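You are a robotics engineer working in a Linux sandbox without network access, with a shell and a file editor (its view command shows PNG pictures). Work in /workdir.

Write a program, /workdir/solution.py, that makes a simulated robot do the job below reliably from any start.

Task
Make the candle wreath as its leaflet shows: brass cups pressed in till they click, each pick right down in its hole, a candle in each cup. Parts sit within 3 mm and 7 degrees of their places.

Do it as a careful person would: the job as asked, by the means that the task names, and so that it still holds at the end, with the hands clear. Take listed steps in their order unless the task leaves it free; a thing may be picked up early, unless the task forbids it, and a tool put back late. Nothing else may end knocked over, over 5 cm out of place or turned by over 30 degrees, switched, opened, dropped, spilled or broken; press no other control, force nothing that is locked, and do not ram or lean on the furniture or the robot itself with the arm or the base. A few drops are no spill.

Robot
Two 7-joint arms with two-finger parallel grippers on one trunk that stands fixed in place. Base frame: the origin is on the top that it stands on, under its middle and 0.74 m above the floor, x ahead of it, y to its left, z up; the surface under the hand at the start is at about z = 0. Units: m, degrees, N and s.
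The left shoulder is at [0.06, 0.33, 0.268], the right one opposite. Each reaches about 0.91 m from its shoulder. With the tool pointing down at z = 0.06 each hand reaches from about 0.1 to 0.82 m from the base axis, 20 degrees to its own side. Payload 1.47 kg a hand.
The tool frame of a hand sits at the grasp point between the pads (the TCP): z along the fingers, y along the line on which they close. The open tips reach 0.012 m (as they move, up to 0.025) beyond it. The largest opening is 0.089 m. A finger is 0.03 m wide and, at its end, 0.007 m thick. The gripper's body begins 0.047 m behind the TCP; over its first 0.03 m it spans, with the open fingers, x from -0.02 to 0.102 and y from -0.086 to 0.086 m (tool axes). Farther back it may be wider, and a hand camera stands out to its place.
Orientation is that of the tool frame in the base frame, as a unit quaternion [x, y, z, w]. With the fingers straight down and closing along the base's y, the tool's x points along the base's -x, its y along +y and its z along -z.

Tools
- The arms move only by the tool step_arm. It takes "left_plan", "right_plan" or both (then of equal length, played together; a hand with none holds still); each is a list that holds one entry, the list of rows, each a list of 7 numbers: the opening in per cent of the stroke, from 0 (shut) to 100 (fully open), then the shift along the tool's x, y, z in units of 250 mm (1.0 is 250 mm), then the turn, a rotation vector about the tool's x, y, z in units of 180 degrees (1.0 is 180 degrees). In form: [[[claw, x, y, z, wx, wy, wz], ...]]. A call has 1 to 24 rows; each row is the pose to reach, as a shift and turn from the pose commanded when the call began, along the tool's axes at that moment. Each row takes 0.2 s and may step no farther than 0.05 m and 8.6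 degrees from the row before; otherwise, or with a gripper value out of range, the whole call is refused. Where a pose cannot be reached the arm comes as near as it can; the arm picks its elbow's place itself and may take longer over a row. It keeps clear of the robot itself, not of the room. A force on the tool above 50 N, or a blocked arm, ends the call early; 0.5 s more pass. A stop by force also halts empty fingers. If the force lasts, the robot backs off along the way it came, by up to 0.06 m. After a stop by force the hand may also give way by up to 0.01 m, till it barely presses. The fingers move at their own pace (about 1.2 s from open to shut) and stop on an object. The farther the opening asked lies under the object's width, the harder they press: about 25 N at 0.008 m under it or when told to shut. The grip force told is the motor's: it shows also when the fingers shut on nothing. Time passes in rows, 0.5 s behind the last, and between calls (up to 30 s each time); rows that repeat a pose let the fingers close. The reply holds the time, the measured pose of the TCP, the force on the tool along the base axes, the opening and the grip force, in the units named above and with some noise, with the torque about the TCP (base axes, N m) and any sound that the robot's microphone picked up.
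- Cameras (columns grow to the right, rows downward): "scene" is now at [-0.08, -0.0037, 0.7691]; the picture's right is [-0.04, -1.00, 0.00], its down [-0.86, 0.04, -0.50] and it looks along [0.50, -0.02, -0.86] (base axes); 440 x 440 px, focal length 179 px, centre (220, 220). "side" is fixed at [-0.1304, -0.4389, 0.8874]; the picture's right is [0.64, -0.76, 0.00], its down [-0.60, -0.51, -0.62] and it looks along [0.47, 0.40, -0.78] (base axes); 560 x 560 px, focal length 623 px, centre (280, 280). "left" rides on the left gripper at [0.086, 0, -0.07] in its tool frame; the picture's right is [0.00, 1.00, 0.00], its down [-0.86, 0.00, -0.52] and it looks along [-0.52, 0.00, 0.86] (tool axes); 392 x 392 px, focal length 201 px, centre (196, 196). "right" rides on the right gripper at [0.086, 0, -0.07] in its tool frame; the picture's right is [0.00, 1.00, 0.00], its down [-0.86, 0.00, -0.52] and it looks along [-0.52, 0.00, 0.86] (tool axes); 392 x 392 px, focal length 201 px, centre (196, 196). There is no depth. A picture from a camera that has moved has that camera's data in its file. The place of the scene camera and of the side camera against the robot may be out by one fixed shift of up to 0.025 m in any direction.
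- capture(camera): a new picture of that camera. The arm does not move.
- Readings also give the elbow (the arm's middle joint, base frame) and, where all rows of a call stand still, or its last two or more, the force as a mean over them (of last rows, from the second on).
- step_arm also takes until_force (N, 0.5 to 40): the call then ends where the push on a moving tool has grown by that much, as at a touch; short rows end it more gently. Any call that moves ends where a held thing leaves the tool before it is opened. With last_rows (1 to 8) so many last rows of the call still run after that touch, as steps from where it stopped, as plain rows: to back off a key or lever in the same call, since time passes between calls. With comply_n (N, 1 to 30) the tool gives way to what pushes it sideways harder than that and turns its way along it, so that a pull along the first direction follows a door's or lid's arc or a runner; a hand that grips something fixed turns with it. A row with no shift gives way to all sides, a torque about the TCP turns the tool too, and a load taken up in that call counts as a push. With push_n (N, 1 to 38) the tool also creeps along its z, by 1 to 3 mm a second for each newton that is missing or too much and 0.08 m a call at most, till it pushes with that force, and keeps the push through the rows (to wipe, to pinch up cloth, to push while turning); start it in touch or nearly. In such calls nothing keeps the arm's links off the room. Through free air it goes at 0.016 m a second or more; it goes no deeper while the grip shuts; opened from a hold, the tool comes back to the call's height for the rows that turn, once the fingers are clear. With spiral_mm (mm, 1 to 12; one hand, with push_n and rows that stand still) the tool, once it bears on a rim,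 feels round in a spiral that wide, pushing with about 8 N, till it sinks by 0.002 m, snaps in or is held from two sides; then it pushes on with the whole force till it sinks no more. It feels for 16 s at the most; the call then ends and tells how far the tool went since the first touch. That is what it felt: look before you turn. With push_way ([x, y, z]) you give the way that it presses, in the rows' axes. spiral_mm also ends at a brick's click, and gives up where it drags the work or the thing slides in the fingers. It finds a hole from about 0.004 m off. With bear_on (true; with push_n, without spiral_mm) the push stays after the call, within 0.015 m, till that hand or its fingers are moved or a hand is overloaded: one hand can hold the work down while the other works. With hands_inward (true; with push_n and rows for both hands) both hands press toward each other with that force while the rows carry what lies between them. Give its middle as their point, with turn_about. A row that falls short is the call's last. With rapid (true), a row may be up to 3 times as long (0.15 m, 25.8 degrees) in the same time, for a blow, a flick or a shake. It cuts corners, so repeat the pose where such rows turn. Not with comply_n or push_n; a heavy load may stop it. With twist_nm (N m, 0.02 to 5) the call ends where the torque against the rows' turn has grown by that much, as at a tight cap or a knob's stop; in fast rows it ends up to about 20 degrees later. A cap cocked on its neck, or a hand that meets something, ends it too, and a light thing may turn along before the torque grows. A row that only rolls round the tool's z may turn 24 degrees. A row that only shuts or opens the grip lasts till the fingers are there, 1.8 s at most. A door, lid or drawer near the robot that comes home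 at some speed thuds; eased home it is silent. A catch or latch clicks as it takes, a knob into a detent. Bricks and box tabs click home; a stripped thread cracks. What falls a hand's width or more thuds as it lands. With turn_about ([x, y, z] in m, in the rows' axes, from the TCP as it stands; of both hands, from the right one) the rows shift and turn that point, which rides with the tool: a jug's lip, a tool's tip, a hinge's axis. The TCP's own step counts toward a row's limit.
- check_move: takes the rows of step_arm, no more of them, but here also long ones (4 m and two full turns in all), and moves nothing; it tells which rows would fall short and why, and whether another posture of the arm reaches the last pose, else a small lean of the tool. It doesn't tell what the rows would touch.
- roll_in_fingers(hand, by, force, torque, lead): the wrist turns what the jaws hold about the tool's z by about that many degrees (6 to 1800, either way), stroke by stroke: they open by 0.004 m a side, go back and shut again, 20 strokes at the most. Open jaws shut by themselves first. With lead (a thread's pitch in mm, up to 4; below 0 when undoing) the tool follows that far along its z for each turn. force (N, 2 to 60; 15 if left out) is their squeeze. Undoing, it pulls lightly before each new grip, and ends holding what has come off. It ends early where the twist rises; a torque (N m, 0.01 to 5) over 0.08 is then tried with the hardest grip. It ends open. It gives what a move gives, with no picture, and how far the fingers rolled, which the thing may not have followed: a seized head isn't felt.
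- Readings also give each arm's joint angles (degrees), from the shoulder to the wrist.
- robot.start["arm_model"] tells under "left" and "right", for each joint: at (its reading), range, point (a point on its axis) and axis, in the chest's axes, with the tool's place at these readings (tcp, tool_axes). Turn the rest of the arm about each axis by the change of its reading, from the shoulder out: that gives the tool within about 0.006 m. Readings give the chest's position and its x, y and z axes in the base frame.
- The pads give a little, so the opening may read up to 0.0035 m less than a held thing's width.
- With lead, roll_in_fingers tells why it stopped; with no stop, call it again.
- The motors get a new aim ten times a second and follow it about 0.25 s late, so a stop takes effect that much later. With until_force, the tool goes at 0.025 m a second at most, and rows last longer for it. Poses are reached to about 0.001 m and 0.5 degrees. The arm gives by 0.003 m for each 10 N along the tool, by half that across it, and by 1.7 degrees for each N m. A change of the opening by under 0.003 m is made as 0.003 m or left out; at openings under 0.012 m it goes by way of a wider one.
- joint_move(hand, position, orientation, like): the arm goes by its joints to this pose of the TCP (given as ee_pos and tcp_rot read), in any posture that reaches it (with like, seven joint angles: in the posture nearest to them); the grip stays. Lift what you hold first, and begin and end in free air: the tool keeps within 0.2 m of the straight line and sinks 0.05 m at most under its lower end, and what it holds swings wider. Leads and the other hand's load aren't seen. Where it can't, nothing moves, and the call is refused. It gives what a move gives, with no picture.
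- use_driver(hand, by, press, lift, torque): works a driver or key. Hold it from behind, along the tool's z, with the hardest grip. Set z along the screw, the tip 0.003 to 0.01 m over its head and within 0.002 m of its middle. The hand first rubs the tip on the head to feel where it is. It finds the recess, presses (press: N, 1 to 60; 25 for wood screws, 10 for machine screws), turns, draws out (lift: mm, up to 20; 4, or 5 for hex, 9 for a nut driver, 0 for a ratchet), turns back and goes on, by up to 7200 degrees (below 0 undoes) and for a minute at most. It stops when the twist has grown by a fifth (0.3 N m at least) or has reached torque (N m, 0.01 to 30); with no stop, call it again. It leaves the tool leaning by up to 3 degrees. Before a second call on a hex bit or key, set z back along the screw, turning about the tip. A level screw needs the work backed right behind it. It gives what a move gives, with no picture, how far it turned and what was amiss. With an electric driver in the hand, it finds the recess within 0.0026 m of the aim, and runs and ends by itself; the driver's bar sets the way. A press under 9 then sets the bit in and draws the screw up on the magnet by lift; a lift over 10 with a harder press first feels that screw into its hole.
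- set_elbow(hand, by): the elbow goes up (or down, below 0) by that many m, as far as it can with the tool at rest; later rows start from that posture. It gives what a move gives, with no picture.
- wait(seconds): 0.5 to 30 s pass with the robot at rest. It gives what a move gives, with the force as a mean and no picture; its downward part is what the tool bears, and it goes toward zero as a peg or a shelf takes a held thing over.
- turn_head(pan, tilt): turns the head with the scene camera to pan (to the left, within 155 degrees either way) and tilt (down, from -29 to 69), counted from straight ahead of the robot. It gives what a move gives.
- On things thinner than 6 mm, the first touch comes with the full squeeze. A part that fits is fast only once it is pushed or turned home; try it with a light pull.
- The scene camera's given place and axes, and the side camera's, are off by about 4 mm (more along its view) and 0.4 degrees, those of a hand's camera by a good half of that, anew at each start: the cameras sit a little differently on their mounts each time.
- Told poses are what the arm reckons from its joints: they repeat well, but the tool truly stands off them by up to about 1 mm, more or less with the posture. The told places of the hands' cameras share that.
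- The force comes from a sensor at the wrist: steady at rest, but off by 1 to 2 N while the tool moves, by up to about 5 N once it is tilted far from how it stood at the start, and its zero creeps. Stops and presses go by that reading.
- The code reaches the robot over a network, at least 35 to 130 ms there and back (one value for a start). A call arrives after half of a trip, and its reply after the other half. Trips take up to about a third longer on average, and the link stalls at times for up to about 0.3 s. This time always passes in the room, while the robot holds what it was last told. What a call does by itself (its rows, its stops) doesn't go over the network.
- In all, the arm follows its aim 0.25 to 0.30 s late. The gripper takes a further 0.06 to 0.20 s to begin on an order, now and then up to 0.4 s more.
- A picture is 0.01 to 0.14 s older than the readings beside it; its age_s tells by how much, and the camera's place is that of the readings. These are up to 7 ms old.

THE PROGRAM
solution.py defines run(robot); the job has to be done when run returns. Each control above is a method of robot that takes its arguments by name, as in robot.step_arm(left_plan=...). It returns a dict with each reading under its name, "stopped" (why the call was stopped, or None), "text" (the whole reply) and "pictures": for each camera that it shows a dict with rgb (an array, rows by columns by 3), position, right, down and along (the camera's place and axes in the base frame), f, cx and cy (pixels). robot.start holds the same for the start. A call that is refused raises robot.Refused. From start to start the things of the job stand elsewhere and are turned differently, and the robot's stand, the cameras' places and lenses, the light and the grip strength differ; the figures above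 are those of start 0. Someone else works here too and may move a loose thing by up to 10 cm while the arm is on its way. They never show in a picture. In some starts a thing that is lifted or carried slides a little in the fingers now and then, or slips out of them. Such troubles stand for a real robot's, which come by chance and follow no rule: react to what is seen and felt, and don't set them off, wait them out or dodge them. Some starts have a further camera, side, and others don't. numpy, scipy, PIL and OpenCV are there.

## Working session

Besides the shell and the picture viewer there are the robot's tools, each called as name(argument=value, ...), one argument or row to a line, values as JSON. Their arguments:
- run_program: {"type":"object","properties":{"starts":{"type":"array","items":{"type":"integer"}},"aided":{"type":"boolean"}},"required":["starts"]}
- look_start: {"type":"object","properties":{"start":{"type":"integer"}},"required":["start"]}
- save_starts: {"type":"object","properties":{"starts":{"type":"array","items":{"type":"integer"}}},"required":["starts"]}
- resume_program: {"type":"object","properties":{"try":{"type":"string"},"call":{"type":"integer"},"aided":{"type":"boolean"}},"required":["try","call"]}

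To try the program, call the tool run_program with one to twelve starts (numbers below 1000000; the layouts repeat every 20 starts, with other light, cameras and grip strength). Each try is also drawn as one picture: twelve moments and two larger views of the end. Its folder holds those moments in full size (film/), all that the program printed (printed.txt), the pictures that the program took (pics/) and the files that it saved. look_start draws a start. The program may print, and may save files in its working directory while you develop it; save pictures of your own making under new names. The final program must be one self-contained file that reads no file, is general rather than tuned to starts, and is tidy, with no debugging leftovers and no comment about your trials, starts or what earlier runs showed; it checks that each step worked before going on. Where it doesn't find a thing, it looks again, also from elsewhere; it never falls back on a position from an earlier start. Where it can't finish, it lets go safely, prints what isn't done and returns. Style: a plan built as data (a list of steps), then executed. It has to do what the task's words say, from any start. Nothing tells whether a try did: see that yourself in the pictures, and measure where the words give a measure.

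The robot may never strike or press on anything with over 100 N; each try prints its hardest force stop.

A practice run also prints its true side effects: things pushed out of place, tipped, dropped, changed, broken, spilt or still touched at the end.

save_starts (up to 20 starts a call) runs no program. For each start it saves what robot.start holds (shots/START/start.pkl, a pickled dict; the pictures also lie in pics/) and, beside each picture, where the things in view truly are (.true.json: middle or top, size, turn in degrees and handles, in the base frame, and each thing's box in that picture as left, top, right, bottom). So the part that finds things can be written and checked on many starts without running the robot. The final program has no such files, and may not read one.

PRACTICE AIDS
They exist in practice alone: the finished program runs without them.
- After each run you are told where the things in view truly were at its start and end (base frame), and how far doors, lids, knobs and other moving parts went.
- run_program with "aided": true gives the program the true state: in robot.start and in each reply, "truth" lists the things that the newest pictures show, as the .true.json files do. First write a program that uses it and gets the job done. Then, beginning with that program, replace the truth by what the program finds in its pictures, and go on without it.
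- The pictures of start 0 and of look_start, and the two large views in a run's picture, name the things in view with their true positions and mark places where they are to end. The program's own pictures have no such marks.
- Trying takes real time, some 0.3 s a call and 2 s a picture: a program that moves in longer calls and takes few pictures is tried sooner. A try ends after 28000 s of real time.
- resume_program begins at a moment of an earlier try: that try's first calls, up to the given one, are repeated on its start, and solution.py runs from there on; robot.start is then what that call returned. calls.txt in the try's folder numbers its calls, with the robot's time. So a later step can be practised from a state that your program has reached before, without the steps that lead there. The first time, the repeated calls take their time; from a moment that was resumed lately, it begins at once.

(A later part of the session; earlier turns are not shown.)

run_program(
  starts=[102,104,106,110,113,115,116,117,121,127,128,131],
)

```text
start 102: the program ran to its end; ended at 830 s after 409 calls; force stops 0; side effects: none; picture: runs/023_start102/film.png
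truly, at the start (base frame, m): red candle middle [0.485, -0.245, 0.055], turned -90.0 degrees; boxwood pick middle [0.275, -0.245, 0.045], turned -90.0 degrees; sunflower pick middle [0.415, -0.175, 0.039], turned -90.0 degrees; eucalyptus pick middle [0.345, -0.245, 0.045], turned -90.0 degrees; red candle middle [0.485, -0.175, 0.055], turned -90.0 degrees; boxwood pick middle [0.275, -0.175, 0.045], turned -90.0 degrees; check pompom pick middle [0.415, -0.245, 0.045], turned -90.0 degrees; eucalyptus pick middle [0.345, -0.175, 0.045], turned -90.0 degrees; red candle middle [0.485, 0.315, 0.055], turned -90.0 degrees; boxwood pick middle [0.275, 0.315, 0.045], turned -90.0 degrees; sunflower pick middle [0.415, 0.245, 0.039], turned -90.0 degrees; eucalyptus pick middle [0.345, 0.315, 0.045], turned -90.0 degrees; red candle middle [0.485, 0.245, 0.055], turned -90.0 degrees; boxwood pick middle [0.275, 0.245, 0.045], turned -90.0 degrees; check pompom pick middle [0.415, 0.315, 0.045], turned -90.0 degrees; eucalyptus pick middle [0.345, 0.245, 0.045], turned -90.0 degrees
truly, at the end (base frame, m): red candle middle [0.459, -0.043, 0.085], turned -90.0 degrees; boxwood pick middle [0.482, -0.007, 0.049], turned -69.0 degrees; sunflower pick middle [0.268, 0.035, 0.043], turned -172.0 degrees; eucalyptus pick middle [0.422, -0.067, 0.049], turned -60.0 degrees; red candle middle [0.302, -0.044, 0.085], turned -90.0 degrees; boxwood pick middle [0.337, -0.068, 0.049], turned -97.0 degrees; check pompom pick middle [0.38, -0.076, 0.049], turned -90.0 degrees; eucalyptus pick middle [0.277, -0.008, 0.049], turned -121.0 degrees; red candle middle [0.301, 0.113, 0.085], turned -90.0 degrees; boxwood pick middle [0.277, 0.077, 0.049], turned -51.0 degrees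; sunflower pick middle [0.491, 0.035, 0.043], turned -172.0 degrees; eucalyptus pick middle [0.337, 0.137, 0.049], turned -60.0 degrees; red candle middle [0.458, 0.114, 0.085], turned -90.0 degrees; boxwood pick middle [0.421, 0.138, 0.049], turned -97.0 degrees; check pompom pick middle [0.379, 0.146, 0.049], turned -90.0 degrees; eucalyptus pick middle [0.482, 0.078, 0.049], turned -121.0 degrees

start 104: the program ran to its end; ended at 771 s after 396 calls; force stops 0; side effects: none; picture: runs/023_start104/film.png
truly, at the start (base frame, m): red candle middle [0.485, -0.245, 0.055], turned -90.0 degrees; boxwood pick middle [0.275, -0.245, 0.045], turned -90.0 degrees; sunflower pick middle [0.415, -0.175, 0.039], turned -90.0 degrees; eucalyptus pick middle [0.345, -0.245, 0.045], turned -90.0 degrees; red candle middle [0.485, -0.175, 0.055], turned -90.0 degrees; boxwood pick middle [0.275, -0.175, 0.045], turned -90.0 degrees; check pompom pick middle [0.415, -0.245, 0.045], turned -90.0 degrees; eucalyptus pick middle [0.345, -0.175, 0.045], turned -90.0 degrees; red candle middle [0.485, 0.315, 0.055], turned -90.0 degrees; boxwood pick middle [0.275, 0.315, 0.045], turned -90.0 degrees; sunflower pick middle [0.415, 0.245, 0.039], turned -90.0 degrees; eucalyptus pick middle [0.345, 0.315, 0.045], turned -90.0 degrees; red candle middle [0.485, 0.245, 0.055], turned -90.0 degrees; boxwood pick middle [0.275, 0.245, 0.045], turned -90.0 degrees; check pompom pick middle [0.415, 0.315, 0.045], turned -90.0 degrees; eucalyptus pick middle [0.345, 0.245, 0.045], turned -90.0 degrees
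truly, at the end (base frame, m): red candle middle [0.458, -0.043, 0.085], turned -90.0 degrees; boxwood pick middle [0.481, -0.007, 0.049], turned -44.0 degrees; sunflower pick middle [0.491, 0.035, 0.043], turned -8.0 degrees; eucalyptus pick middle [0.421, -0.067, 0.049], turned -60.0 degrees; red candle middle [0.301, -0.042, 0.085], turned -90.0 degrees; boxwood pick middle [0.337, -0.066, 0.049], turned -98.0 degrees; check pompom pick middle [0.378, -0.075, 0.049], turned -90.0 degrees; eucalyptus pick middle [0.277, -0.005, 0.049], turned -120.0 degrees; red candle middle [0.302, 0.115, 0.085], turned -90.0 degrees; boxwood pick middle [0.278, 0.079, 0.049], turned -44.0 degrees; sunflower pick middle [0.269, 0.037, 0.043], turned -8.0 degrees; eucalyptus pick middle [0.338, 0.139, 0.049], turned -45.0 degrees; red candle middle [0.459, 0.114, 0.085], turned -90.0 degrees; boxwood pick middle [0.423, 0.138, 0.049], turned -89.0 degrees; check pompom pick middle [0.38, 0.147, 0.049], turned -172.0 degrees; eucalyptus pick middle [0.482, 0.078, 0.049], turned -120.0 degrees

start 106: the program ran to its end; ended at 750 s after 392 calls; force stops 0; side effects: none; picture: runs/023_start106/film.png
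truly, at the start (base frame, m): red candle middle [0.485, -0.245, 0.055], turned -90.0 degrees; boxwood pick middle [0.275, -0.245, 0.045], turned -90.0 degrees; sunflower pick middle [0.415, -0.175, 0.039], turned -90.0 degrees; eucalyptus pick middle [0.345, -0.245, 0.045], turned -90.0 degrees; red candle middle [0.485, -0.175, 0.055], turned -90.0 degrees; boxwood pick middle [0.275, -0.175, 0.045], turned -90.0 degrees; check pompom pick middle [0.415, -0.245, 0.045], turned -90.0 degrees; eucalyptus pick middle [0.345, -0.175, 0.045], turned -90.0 degrees; red candle middle [0.485, 0.315, 0.055], turned -90.0 degrees; boxwood pick middle [0.275, 0.315, 0.045], turned -90.0 degrees; sunflower pick middle [0.415, 0.245, 0.039], turned -90.0 degrees; eucalyptus pick middle [0.345, 0.315, 0.045], turned -90.0 degrees; red candle middle [0.485, 0.245, 0.055], turned -90.0 degrees; boxwood pick middle [0.275, 0.245, 0.045], turned -90.0 degrees; check pompom pick middle [0.415, 0.315, 0.045], turned -90.0 degrees; eucalyptus pick middle [0.345, 0.245, 0.045], turned -90.0 degrees
truly, at the end (base frame, m): red candle middle [0.459, -0.044, 0.085], turned -98.0 degrees; boxwood pick middle [0.482, -0.008, 0.049], turned -44.0 degrees; sunflower pick middle [0.491, 0.035, 0.043], turned -7.0 degrees; eucalyptus pick middle [0.422, -0.068, 0.049], turned -61.0 degrees; red candle middle [0.301, -0.043, 0.085], turned -90.0 degrees; boxwood pick middle [0.337, -0.068, 0.049], turned -97.0 degrees; check pompom pick middle [0.379, -0.076, 0.049], turned -90.0 degrees; eucalyptus pick middle [0.277, -0.008, 0.049], turned -120.0 degrees; red candle middle [0.302, 0.113, 0.085], turned -90.0 degrees; boxwood pick middle [0.277, 0.077, 0.049], turned -52.0 degrees;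 sunflower pick middle [0.269, 0.035, 0.043], turned 0.0 degrees; eucalyptus pick middle [0.338, 0.137, 0.049], turned -61.0 degrees; red candle middle [0.459, 0.113, 0.085], turned -90.0 degrees; boxwood pick middle [0.422, 0.138, 0.049], turned -97.0 degrees; check pompom pick middle [0.38, 0.146, 0.049], turned -172.0 degrees; eucalyptus pick middle [0.483, 0.077, 0.049], turned -120.0 degrees

start 110: the program ran to its end; ended at 699 s after 350 calls; force stops 0; side effects: none; picture: runs/023_start110/film.png
truly, at the start (base frame, m): red candle middle [0.435, -0.295, 0.055], turned -90.0 degrees; boxwood pick middle [0.225, -0.295, 0.045], turned -90.0 degrees; sunflower pick middle [0.365, -0.225, 0.039], turned -90.0 degrees; eucalyptus pick middle [0.295, -0.295, 0.045], turned -90.0 degrees; red candle middle [0.435, -0.225, 0.055], turned -90.0 degrees; boxwood pick middle [0.225, -0.225, 0.045], turned -90.0 degrees; check pompom pick middle [0.365, -0.295, 0.045], turned -90.0 degrees; eucalyptus pick middle [0.295, -0.225, 0.045], turned -90.0 degrees; red candle middle [0.435, 0.265, 0.055], turned -90.0 degrees; boxwood pick middle [0.225, 0.265, 0.045], turned -90.0 degrees; sunflower pick middle [0.365, 0.195, 0.039], turned -90.0 degrees; eucalyptus pick middle [0.295, 0.265, 0.045], turned -90.0 degrees; red candle middle [0.435, 0.195, 0.055], turned -90.0 degrees; boxwood pick middle [0.225, 0.195, 0.045], turned -90.0 degrees; check pompom pick middle [0.365, 0.265, 0.045], turned -90.0 degrees; eucalyptus pick middle [0.295, 0.195, 0.045], turned -90.0 degrees
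truly, at the end (base frame, m): red candle middle [0.408, -0.093, 0.085], turned -90.0 degrees; boxwood pick middle [0.432, -0.058, 0.049], turned -36.0 degrees; sunflower pick middle [0.441, -0.015, 0.043], turned -8.0 degrees; eucalyptus pick middle [0.372, -0.117, 0.049], turned -60.0 degrees; red candle middle [0.252, -0.093, 0.085], turned -90.0 degrees; boxwood pick middle [0.287, -0.117, 0.049], turned -105.0 degrees; check pompom pick middle [0.33, -0.126, 0.049], turned -90.0 degrees; eucalyptus pick middle [0.227, -0.057, 0.049], turned -120.0 degrees; red candle middle [0.252, 0.064, 0.085], turned -90.0 degrees; boxwood pick middle [0.228, 0.028, 0.049], turned -44.0 degrees; sunflower pick middle [0.219, -0.015, 0.043], turned -8.0 degrees; eucalyptus pick middle [0.288, 0.088, 0.049], turned -53.0 degrees; red candle middle [0.409, 0.063, 0.085], turned -90.0 degrees; boxwood pick middle [0.373, 0.088, 0.049], turned -97.0 degrees; check pompom pick middle [0.33, 0.096, 0.049], turned -172.0 degrees; eucalyptus pick middle [0.433, 0.027, 0.049], turned -120.0 degrees

start 113: the program ran to its end; ended at 723 s after 373 calls; force stops 0; side effects: none; picture: runs/023_start113/film.png
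truly, at the start (base frame, m): red candle middle [0.485, -0.245, 0.055], turned -90.0 degrees; boxwood pick middle [0.275, -0.245, 0.045], turned -90.0 degrees; sunflower pick middle [0.415, -0.175, 0.039], turned -90.0 degrees; eucalyptus pick middle [0.345, -0.245, 0.045], turned -90.0 degrees; red candle middle [0.485, -0.175, 0.055], turned -90.0 degrees; boxwood pick middle [0.275, -0.175, 0.045], turned -90.0 degrees; check pompom pick middle [0.415, -0.245, 0.045], turned -90.0 degrees; eucalyptus pick middle [0.345, -0.175, 0.045], turned -90.0 degrees; red candle middle [0.485, 0.315, 0.055], turned -90.0 degrees; boxwood pick middle [0.275, 0.315, 0.045], turned -90.0 degrees; sunflower pick middle [0.415, 0.245, 0.039], turned -90.0 degrees; eucalyptus pick middle [0.345, 0.315, 0.045], turned -90.0 degrees; red candle middle [0.485, 0.245, 0.055], turned -90.0 degrees; boxwood pick middle [0.275, 0.245, 0.045], turned -90.0 degrees; check pompom pick middle [0.415, 0.315, 0.045], turned -90.0 degrees; eucalyptus pick middle [0.345, 0.245, 0.045], turned -90.0 degrees
truly, at the end (base frame, m): red candle middle [0.459, -0.043, 0.085], turned -90.0 degrees; boxwood pick middle [0.482, -0.007, 0.049], turned -44.0 degrees; sunflower pick middle [0.27, 0.035, 0.043], turned -8.0 degrees; eucalyptus pick middle [0.422, -0.067, 0.049], turned -61.0 degrees; red candle middle [0.302, -0.043, 0.085], turned -90.0 degrees; boxwood pick middle [0.337, -0.068, 0.049], turned -98.0 degrees; check pompom pick middle [0.38, -0.076, 0.049], turned -90.0 degrees; eucalyptus pick middle [0.278, -0.007, 0.049], turned -120.0 degrees; red candle middle [0.302, 0.114, 0.085], turned -90.0 degrees; boxwood pick middle [0.278, 0.077, 0.049], turned -52.0 degrees; sunflower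 pick middle [0.491, 0.035, 0.043], turned 180.0 degrees; eucalyptus pick middle [0.338, 0.138, 0.049], turned -60.0 degrees; red candle middle [0.459, 0.114, 0.085], turned -90.0 degrees; boxwood pick middle [0.422, 0.138, 0.049], turned -97.0 degrees; check pompom pick middle [0.38, 0.147, 0.049], turned -90.0 degrees; eucalyptus pick middle [0.483, 0.078, 0.049], turned -120.0 degrees

start 115: the program ran to its end; ended at 785 s after 392 calls; force stops 0; side effects: none; picture: runs/023_start115/film.png
truly, at the start (base frame, m): red candle middle [0.485, -0.245, 0.055], turned -90.0 degrees; boxwood pick middle [0.275, -0.245, 0.045], turned -90.0 degrees; sunflower pick middle [0.415, -0.175, 0.039], turned -90.0 degrees; eucalyptus pick middle [0.345, -0.245, 0.045], turned -90.0 degrees; red candle middle [0.485, -0.175, 0.055], turned -90.0 degrees; boxwood pick middle [0.275, -0.175, 0.045], turned -90.0 degrees; check pompom pick middle [0.415, -0.245, 0.045], turned -90.0 degrees; eucalyptus pick middle [0.345, -0.175, 0.045], turned -90.0 degrees; red candle middle [0.485, 0.315, 0.055], turned -90.0 degrees; boxwood pick middle [0.275, 0.315, 0.045], turned -90.0 degrees; sunflower pick middle [0.415, 0.245, 0.039], turned -90.0 degrees; eucalyptus pick middle [0.345, 0.315, 0.045], turned -90.0 degrees; red candle middle [0.485, 0.245, 0.055], turned -90.0 degrees; boxwood pick middle [0.275, 0.245, 0.045], turned -90.0 degrees; check pompom pick middle [0.415, 0.315, 0.045], turned -90.0 degrees; eucalyptus pick middle [0.345, 0.245, 0.045], turned -90.0 degrees
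truly, at the end (base frame, m): red candle middle [0.459, -0.044, 0.085], turned -90.0 degrees; boxwood pick middle [0.482, -0.008, 0.049], turned -44.0 degrees; sunflower pick middle [0.491, 0.034, 0.043], turned -8.0 degrees; eucalyptus pick middle [0.422, -0.068, 0.049], turned -60.0 degrees; red candle middle [0.301, -0.044, 0.085], turned -90.0 degrees; boxwood pick middle [0.337, -0.068, 0.049], turned -97.0 degrees; check pompom pick middle [0.379, -0.076, 0.049], turned -90.0 degrees; eucalyptus pick middle [0.277, -0.008, 0.049], turned -121.0 degrees; red candle middle [0.302, 0.113, 0.085], turned -90.0 degrees; boxwood pick middle [0.277, 0.077, 0.049], turned -44.0 degrees; sunflower pick middle [0.269, 0.034, 0.043], turned 0.0 degrees; eucalyptus pick middle [0.337, 0.137, 0.049], turned -60.0 degrees; red candle middle [0.458, 0.113, 0.085], turned -90.0 degrees; boxwood pick middle [0.421, 0.137, 0.049], turned -97.0 degrees; check pompom pick middle [0.379, 0.145, 0.049], turned -171.0 degrees; eucalyptus pick middle [0.482, 0.077, 0.049], turned -120.0 degrees

start 116: the program ran to its end; ended at 748 s after 375 calls; force stops 0; side effects: none; picture: runs/023_start116/film.png
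truly, at the start (base frame, m): red candle middle [0.485, -0.345, 0.055], turned -90.0 degrees; boxwood pick middle [0.275, -0.345, 0.045], turned -90.0 degrees; sunflower pick middle [0.415, -0.275, 0.039], turned -90.0 degrees; eucalyptus pick middle [0.345, -0.345, 0.045], turned -90.0 degrees; red candle middle [0.485, -0.275, 0.055], turned -90.0 degrees; boxwood pick middle [0.275, -0.275, 0.045], turned -90.0 degrees; check pompom pick middle [0.415, -0.345, 0.045], turned -90.0 degrees; eucalyptus pick middle [0.345, -0.275, 0.045], turned -90.0 degrees; red candle middle [0.485, 0.215, 0.055], turned -90.0 degrees; boxwood pick middle [0.275, 0.215, 0.045], turned -90.0 degrees; sunflower pick middle [0.415, 0.145, 0.039], turned -90.0 degrees; eucalyptus pick middle [0.345, 0.215, 0.045], turned -90.0 degrees; red candle middle [0.485, 0.145, 0.055], turned -90.0 degrees; boxwood pick middle [0.275, 0.145, 0.045], turned -90.0 degrees; check pompom pick middle [0.415, 0.215, 0.045], turned -90.0 degrees; eucalyptus pick middle [0.345, 0.145, 0.045], turned -90.0 degrees
truly, at the end (base frame, m): red candle middle [0.458, -0.143, 0.085], turned -90.0 degrees; boxwood pick middle [0.482, -0.108, 0.049], turned -44.0 degrees; sunflower pick middle [0.491, -0.065, 0.043], turned 165.0 degrees; eucalyptus pick middle [0.423, -0.168, 0.049], turned -61.0 degrees; red candle middle [0.302, -0.143, 0.085], turned -90.0 degrees; boxwood pick middle [0.338, -0.167, 0.049], turned -97.0 degrees; check pompom pick middle [0.38, -0.176, 0.049], turned -90.0 degrees; eucalyptus pick middle [0.278, -0.107, 0.049], turned -121.0 degrees; red candle middle [0.301, 0.013, 0.085], turned -90.0 degrees; boxwood pick middle [0.278, -0.022, 0.049], turned -45.0 degrees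; sunflower pick middle [0.269, -0.065, 0.043], turned -8.0 degrees; eucalyptus pick middle [0.338, 0.037, 0.049], turned -60.0 degrees; red candle middle [0.459, 0.013, 0.085], turned -90.0 degrees; boxwood pick middle [0.423, 0.037, 0.049], turned -98.0 degrees; check pompom pick middle [0.38, 0.046, 0.049], turned -172.0 degrees; eucalyptus pick middle [0.483, -0.023, 0.049], turned -120.0 degrees

start 117: the program ran to its end; ended at 787 s after 384 calls; force stops 0; side effects: none; picture: runs/023_start117/film.png
truly, at the start (base frame, m): red candle middle [0.485, -0.245, 0.055], turned -90.0 degrees; boxwood pick middle [0.275, -0.245, 0.045], turned -90.0 degrees; sunflower pick middle [0.415, -0.175, 0.039], turned -90.0 degrees; eucalyptus pick middle [0.345, -0.245, 0.045], turned -90.0 degrees; red candle middle [0.485, -0.175, 0.055], turned -90.0 degrees; boxwood pick middle [0.275, -0.175, 0.045], turned -90.0 degrees; check pompom pick middle [0.415, -0.245, 0.045], turned -90.0 degrees; eucalyptus pick middle [0.345, -0.175, 0.045], turned -90.0 degrees; red candle middle [0.485, 0.315, 0.055], turned -90.0 degrees; boxwood pick middle [0.275, 0.315, 0.045], turned -90.0 degrees; sunflower pick middle [0.415, 0.245, 0.039], turned -90.0 degrees; eucalyptus pick middle [0.345, 0.315, 0.045], turned -90.0 degrees; red candle middle [0.485, 0.245, 0.055], turned -90.0 degrees; boxwood pick middle [0.275, 0.245, 0.045], turned -90.0 degrees; check pompom pick middle [0.415, 0.315, 0.045], turned -90.0 degrees; eucalyptus pick middle [0.345, 0.245, 0.045], turned -90.0 degrees
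truly, at the end (base frame, m): red candle middle [0.459, -0.043, 0.085], turned -90.0 degrees; boxwood pick middle [0.483, -0.006, 0.049], turned -44.0 degrees; sunflower pick middle [0.268, 0.036, 0.043], turned -172.0 degrees; eucalyptus pick middle [0.422, -0.067, 0.049], turned -60.0 degrees; red candle middle [0.302, -0.043, 0.085], turned -90.0 degrees; boxwood pick middle [0.337, -0.067, 0.049], turned -97.0 degrees; check pompom pick middle [0.38, -0.075, 0.049], turned -90.0 degrees; eucalyptus pick middle [0.277, -0.007, 0.049], turned -120.0 degrees; red candle middle [0.302, 0.114, 0.085], turned -90.0 degrees; boxwood pick middle [0.277, 0.078, 0.049], turned -144.0 degrees; sunflower pick middle [0.491, 0.036, 0.043], turned 0.0 degrees; eucalyptus pick middle [0.337, 0.138, 0.049], turned -61.0 degrees; red candle middle [0.458, 0.115, 0.085], turned -90.0 degrees; boxwood pick middle [0.422, 0.138, 0.049], turned -73.0 degrees; check pompom pick middle [0.379, 0.146, 0.049], turned -90.0 degrees; eucalyptus pick middle [0.483, 0.078, 0.049], turned -120.0 degrees

start 121: the program ran to its end; ended at 1020 s after 501 calls; force stops 0; side effects: none; picture: runs/023_start121/film.png
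truly, at the start (base frame, m): red candle middle [0.485, -0.245, 0.055], turned -90.0 degrees; boxwood pick middle [0.275, -0.245, 0.045], turned -90.0 degrees; sunflower pick middle [0.45, -0.132, 0.021], turned 129.0 degrees; eucalyptus pick middle [0.345, -0.245, 0.045], turned -90.0 degrees; red candle middle [0.485, -0.175, 0.055], turned -90.0 degrees; boxwood pick middle [0.275, -0.175, 0.045], turned -90.0 degrees; check pompom pick middle [0.415, -0.245, 0.045], turned -90.0 degrees; eucalyptus pick middle [0.345, -0.175, 0.045], turned -90.0 degrees; red candle middle [0.485, 0.315, 0.055], turned -90.0 degrees; boxwood pick middle [0.275, 0.315, 0.045], turned -90.0 degrees; sunflower pick middle [0.415, 0.245, 0.039], turned -90.0 degrees; eucalyptus pick middle [0.345, 0.315, 0.045], turned -90.0 degrees; red candle middle [0.485, 0.245, 0.055], turned -90.0 degrees; boxwood pick middle [0.275, 0.245, 0.045], turned -90.0 degrees; check pompom pick middle [0.415, 0.315, 0.045], turned -90.0 degrees; eucalyptus pick middle [0.345, 0.245, 0.045], turned -90.0 degrees
truly, at the end (base frame, m): red candle middle [0.458, -0.041, 0.085], turned -90.0 degrees; boxwood pick middle [0.482, -0.006, 0.049], turned -43.0 degrees; sunflower pick middle [0.269, 0.036, 0.043], turned -94.0 degrees; eucalyptus pick middle [0.422, -0.067, 0.049], turned -60.0 degrees; red candle middle [0.301, -0.042, 0.085], turned -90.0 degrees; boxwood pick middle [0.337, -0.066, 0.049], turned -98.0 degrees; check pompom pick middle [0.38, -0.075, 0.049], turned -90.0 degrees; eucalyptus pick middle [0.277, -0.006, 0.049], turned -121.0 degrees; red candle middle [0.301, 0.115, 0.085], turned -90.0 degrees; boxwood pick middle [0.277, 0.079, 0.049], turned -43.0 degrees; sunflower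 pick middle [0.491, 0.036, 0.043], turned 0.0 degrees; eucalyptus pick middle [0.337, 0.139, 0.049], turned -61.0 degrees; red candle middle [0.458, 0.115, 0.085], turned -90.0 degrees; boxwood pick middle [0.421, 0.139, 0.049], turned -97.0 degrees; check pompom pick middle [0.379, 0.147, 0.049], turned -90.0 degrees; eucalyptus pick middle [0.482, 0.079, 0.049], turned -120.0 degrees

start 127: the program ran to its end; ended at 845 s after 421 calls; force stops 0; side effects: none; picture: runs/023_start127/film.png
truly, at the start (base frame, m): red candle middle [0.485, -0.245, 0.055], turned -90.0 degrees; boxwood pick middle [0.275, -0.245, 0.045], turned -90.0 degrees; sunflower pick middle [0.415, -0.175, 0.039], turned -90.0 degrees; eucalyptus pick middle [0.345, -0.245, 0.045], turned -90.0 degrees; red candle middle [0.485, -0.175, 0.055], turned -90.0 degrees; boxwood pick middle [0.275, -0.175, 0.045], turned -90.0 degrees; check pompom pick middle [0.415, -0.245, 0.045], turned -90.0 degrees; eucalyptus pick middle [0.345, -0.175, 0.045], turned -90.0 degrees; red candle middle [0.485, 0.315, 0.055], turned -90.0 degrees; boxwood pick middle [0.275, 0.315, 0.045], turned -90.0 degrees; sunflower pick middle [0.415, 0.245, 0.039], turned -90.0 degrees; eucalyptus pick middle [0.345, 0.315, 0.045], turned -90.0 degrees; red candle middle [0.485, 0.245, 0.055], turned -90.0 degrees; boxwood pick middle [0.275, 0.245, 0.045], turned -90.0 degrees; check pompom pick middle [0.415, 0.315, 0.045], turned -90.0 degrees; eucalyptus pick middle [0.345, 0.245, 0.045], turned -90.0 degrees
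truly, at the end (base frame, m): red candle middle [0.457, -0.043, 0.085], turned -90.0 degrees; boxwood pick middle [0.481, -0.008, 0.049], turned -59.0 degrees; sunflower pick middle [0.268, 0.036, 0.043], turned -7.0 degrees; eucalyptus pick middle [0.42, -0.067, 0.049], turned -60.0 degrees; red candle middle [0.301, -0.043, 0.085], turned -90.0 degrees; boxwood pick middle [0.336, -0.066, 0.049], turned -97.0 degrees; check pompom pick middle [0.378, -0.076, 0.049], turned -90.0 degrees; eucalyptus pick middle [0.276, -0.006, 0.049], turned -120.0 degrees; red candle middle [0.302, 0.114, 0.085], turned -90.0 degrees; boxwood pick middle [0.277, 0.078, 0.049], turned -52.0 degrees; sunflower pick middle [0.49, 0.034, 0.043], turned -7.0 degrees; eucalyptus pick middle [0.338, 0.138, 0.049], turned -45.0 degrees; red candle middle [0.458, 0.114, 0.085], turned -90.0 degrees; boxwood pick middle [0.422, 0.137, 0.049], turned -97.0 degrees; check pompom pick middle [0.379, 0.146, 0.049], turned -90.0 degrees; eucalyptus pick middle [0.482, 0.077, 0.049], turned -120.0 degrees

start 128: the program ran to its end; ended at 876 s after 434 calls; force stops 0; side effects: none; picture: runs/023_start128/film.png
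truly, at the start (base frame, m): red candle middle [0.435, -0.295, 0.055], turned -90.0 degrees; boxwood pick middle [0.225, -0.295, 0.045], turned -90.0 degrees; sunflower pick middle [0.408, -0.178, 0.021], turned 113.0 degrees; eucalyptus pick middle [0.295, -0.295, 0.045], turned -90.0 degrees; red candle middle [0.435, -0.225, 0.055], turned -90.0 degrees; boxwood pick middle [0.225, -0.225, 0.045], turned -90.0 degrees; check pompom pick middle [0.365, -0.295, 0.045], turned -90.0 degrees; eucalyptus pick middle [0.295, -0.225, 0.045], turned -90.0 degrees; red candle middle [0.435, 0.265, 0.055], turned -90.0 degrees; boxwood pick middle [0.225, 0.265, 0.045], turned -90.0 degrees; sunflower pick middle [0.365, 0.195, 0.039], turned -90.0 degrees; eucalyptus pick middle [0.295, 0.265, 0.045], turned -90.0 degrees; red candle middle [0.435, 0.195, 0.055], turned -90.0 degrees; boxwood pick middle [0.225, 0.195, 0.045], turned -90.0 degrees; check pompom pick middle [0.365, 0.265, 0.045], turned -90.0 degrees; eucalyptus pick middle [0.295, 0.195, 0.045], turned -90.0 degrees
truly, at the end (base frame, m): red candle middle [0.408, -0.093, 0.085], turned -90.0 degrees; boxwood pick middle [0.433, -0.056, 0.049], turned -36.0 degrees; sunflower pick middle [0.218, -0.014, 0.043], turned -13.0 degrees; eucalyptus pick middle [0.372, -0.116, 0.049], turned -60.0 degrees; red candle middle [0.252, -0.092, 0.085], turned -90.0 degrees; boxwood pick middle [0.288, -0.116, 0.049], turned -105.0 degrees; check pompom pick middle [0.329, -0.125, 0.049], turned -90.0 degrees; eucalyptus pick middle [0.227, -0.056, 0.049], turned -131.0 degrees; red candle middle [0.252, 0.064, 0.085], turned -90.0 degrees; boxwood pick middle [0.227, 0.029, 0.049], turned -52.0 degrees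; sunflower pick middle [0.441, -0.014, 0.043], turned -8.0 degrees; eucalyptus pick middle [0.287, 0.088, 0.049], turned -53.0 degrees; red candle middle [0.409, 0.064, 0.085], turned -90.0 degrees; boxwood pick middle [0.372, 0.088, 0.049], turned -97.0 degrees; check pompom pick middle [0.33, 0.097, 0.049], turned -90.0 degrees; eucalyptus pick middle [0.432, 0.028, 0.049], turned -120.0 degrees

start 131: the program ran to its end; ended at 814 s after 417 calls; force stops 0; side effects: none; picture: runs/023_start131/film.png
truly, at the start (base frame, m): red candle middle [0.435, -0.195, 0.055], turned -90.0 degrees; boxwood pick middle [0.225, -0.195, 0.045], turned -90.0 degrees; sunflower pick middle [0.365, -0.125, 0.039], turned -90.0 degrees; eucalyptus pick middle [0.295, -0.195, 0.045], turned -90.0 degrees; red candle middle [0.435, -0.125, 0.055], turned -90.0 degrees; boxwood pick middle [0.225, -0.125, 0.045], turned -90.0 degrees; check pompom pick middle [0.365, -0.195, 0.045], turned -90.0 degrees; eucalyptus pick middle [0.295, -0.125, 0.045], turned -90.0 degrees; red candle middle [0.435, 0.365, 0.055], turned -90.0 degrees; boxwood pick middle [0.225, 0.365, 0.045], turned -90.0 degrees; sunflower pick middle [0.365, 0.295, 0.039], turned -90.0 degrees; eucalyptus pick middle [0.295, 0.365, 0.045], turned -90.0 degrees; red candle middle [0.435, 0.295, 0.055], turned -90.0 degrees; boxwood pick middle [0.225, 0.295, 0.045], turned -90.0 degrees; check pompom pick middle [0.365, 0.365, 0.045], turned -90.0 degrees; eucalyptus pick middle [0.295, 0.295, 0.045], turned -90.0 degrees
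truly, at the end (base frame, m): red candle middle [0.409, 0.006, 0.085], turned -90.0 degrees; boxwood pick middle [0.432, 0.042, 0.049], turned -36.0 degrees; sunflower pick middle [0.441, 0.084, 0.043], turned -7.0 degrees; eucalyptus pick middle [0.372, -0.018, 0.049], turned -60.0 degrees; red candle middle [0.251, 0.006, 0.085], turned -90.0 degrees; boxwood pick middle [0.287, -0.018, 0.049], turned -97.0 degrees; check pompom pick middle [0.33, -0.026, 0.049], turned -105.0 degrees; eucalyptus pick middle [0.228, 0.042, 0.049], turned -120.0 degrees; red candle middle [0.252, 0.162, 0.085], turned -15.0 degrees; boxwood pick middle [0.228, 0.127, 0.049], turned -60.0 degrees; sunflower pick middle [0.219, 0.084, 0.043], turned -8.0 degrees; eucalyptus pick middle [0.288, 0.187, 0.049], turned -61.0 degrees; red candle middle [0.409, 0.163, 0.085], turned -90.0 degrees; boxwood pick middle [0.372, 0.187, 0.049], turned -98.0 degrees; check pompom pick middle [0.33, 0.195, 0.049], turned -172.0 degrees; eucalyptus pick middle [0.433, 0.127, 0.049], turned -120.0 degrees
Setback: the brass cup doesn't sit right.
```

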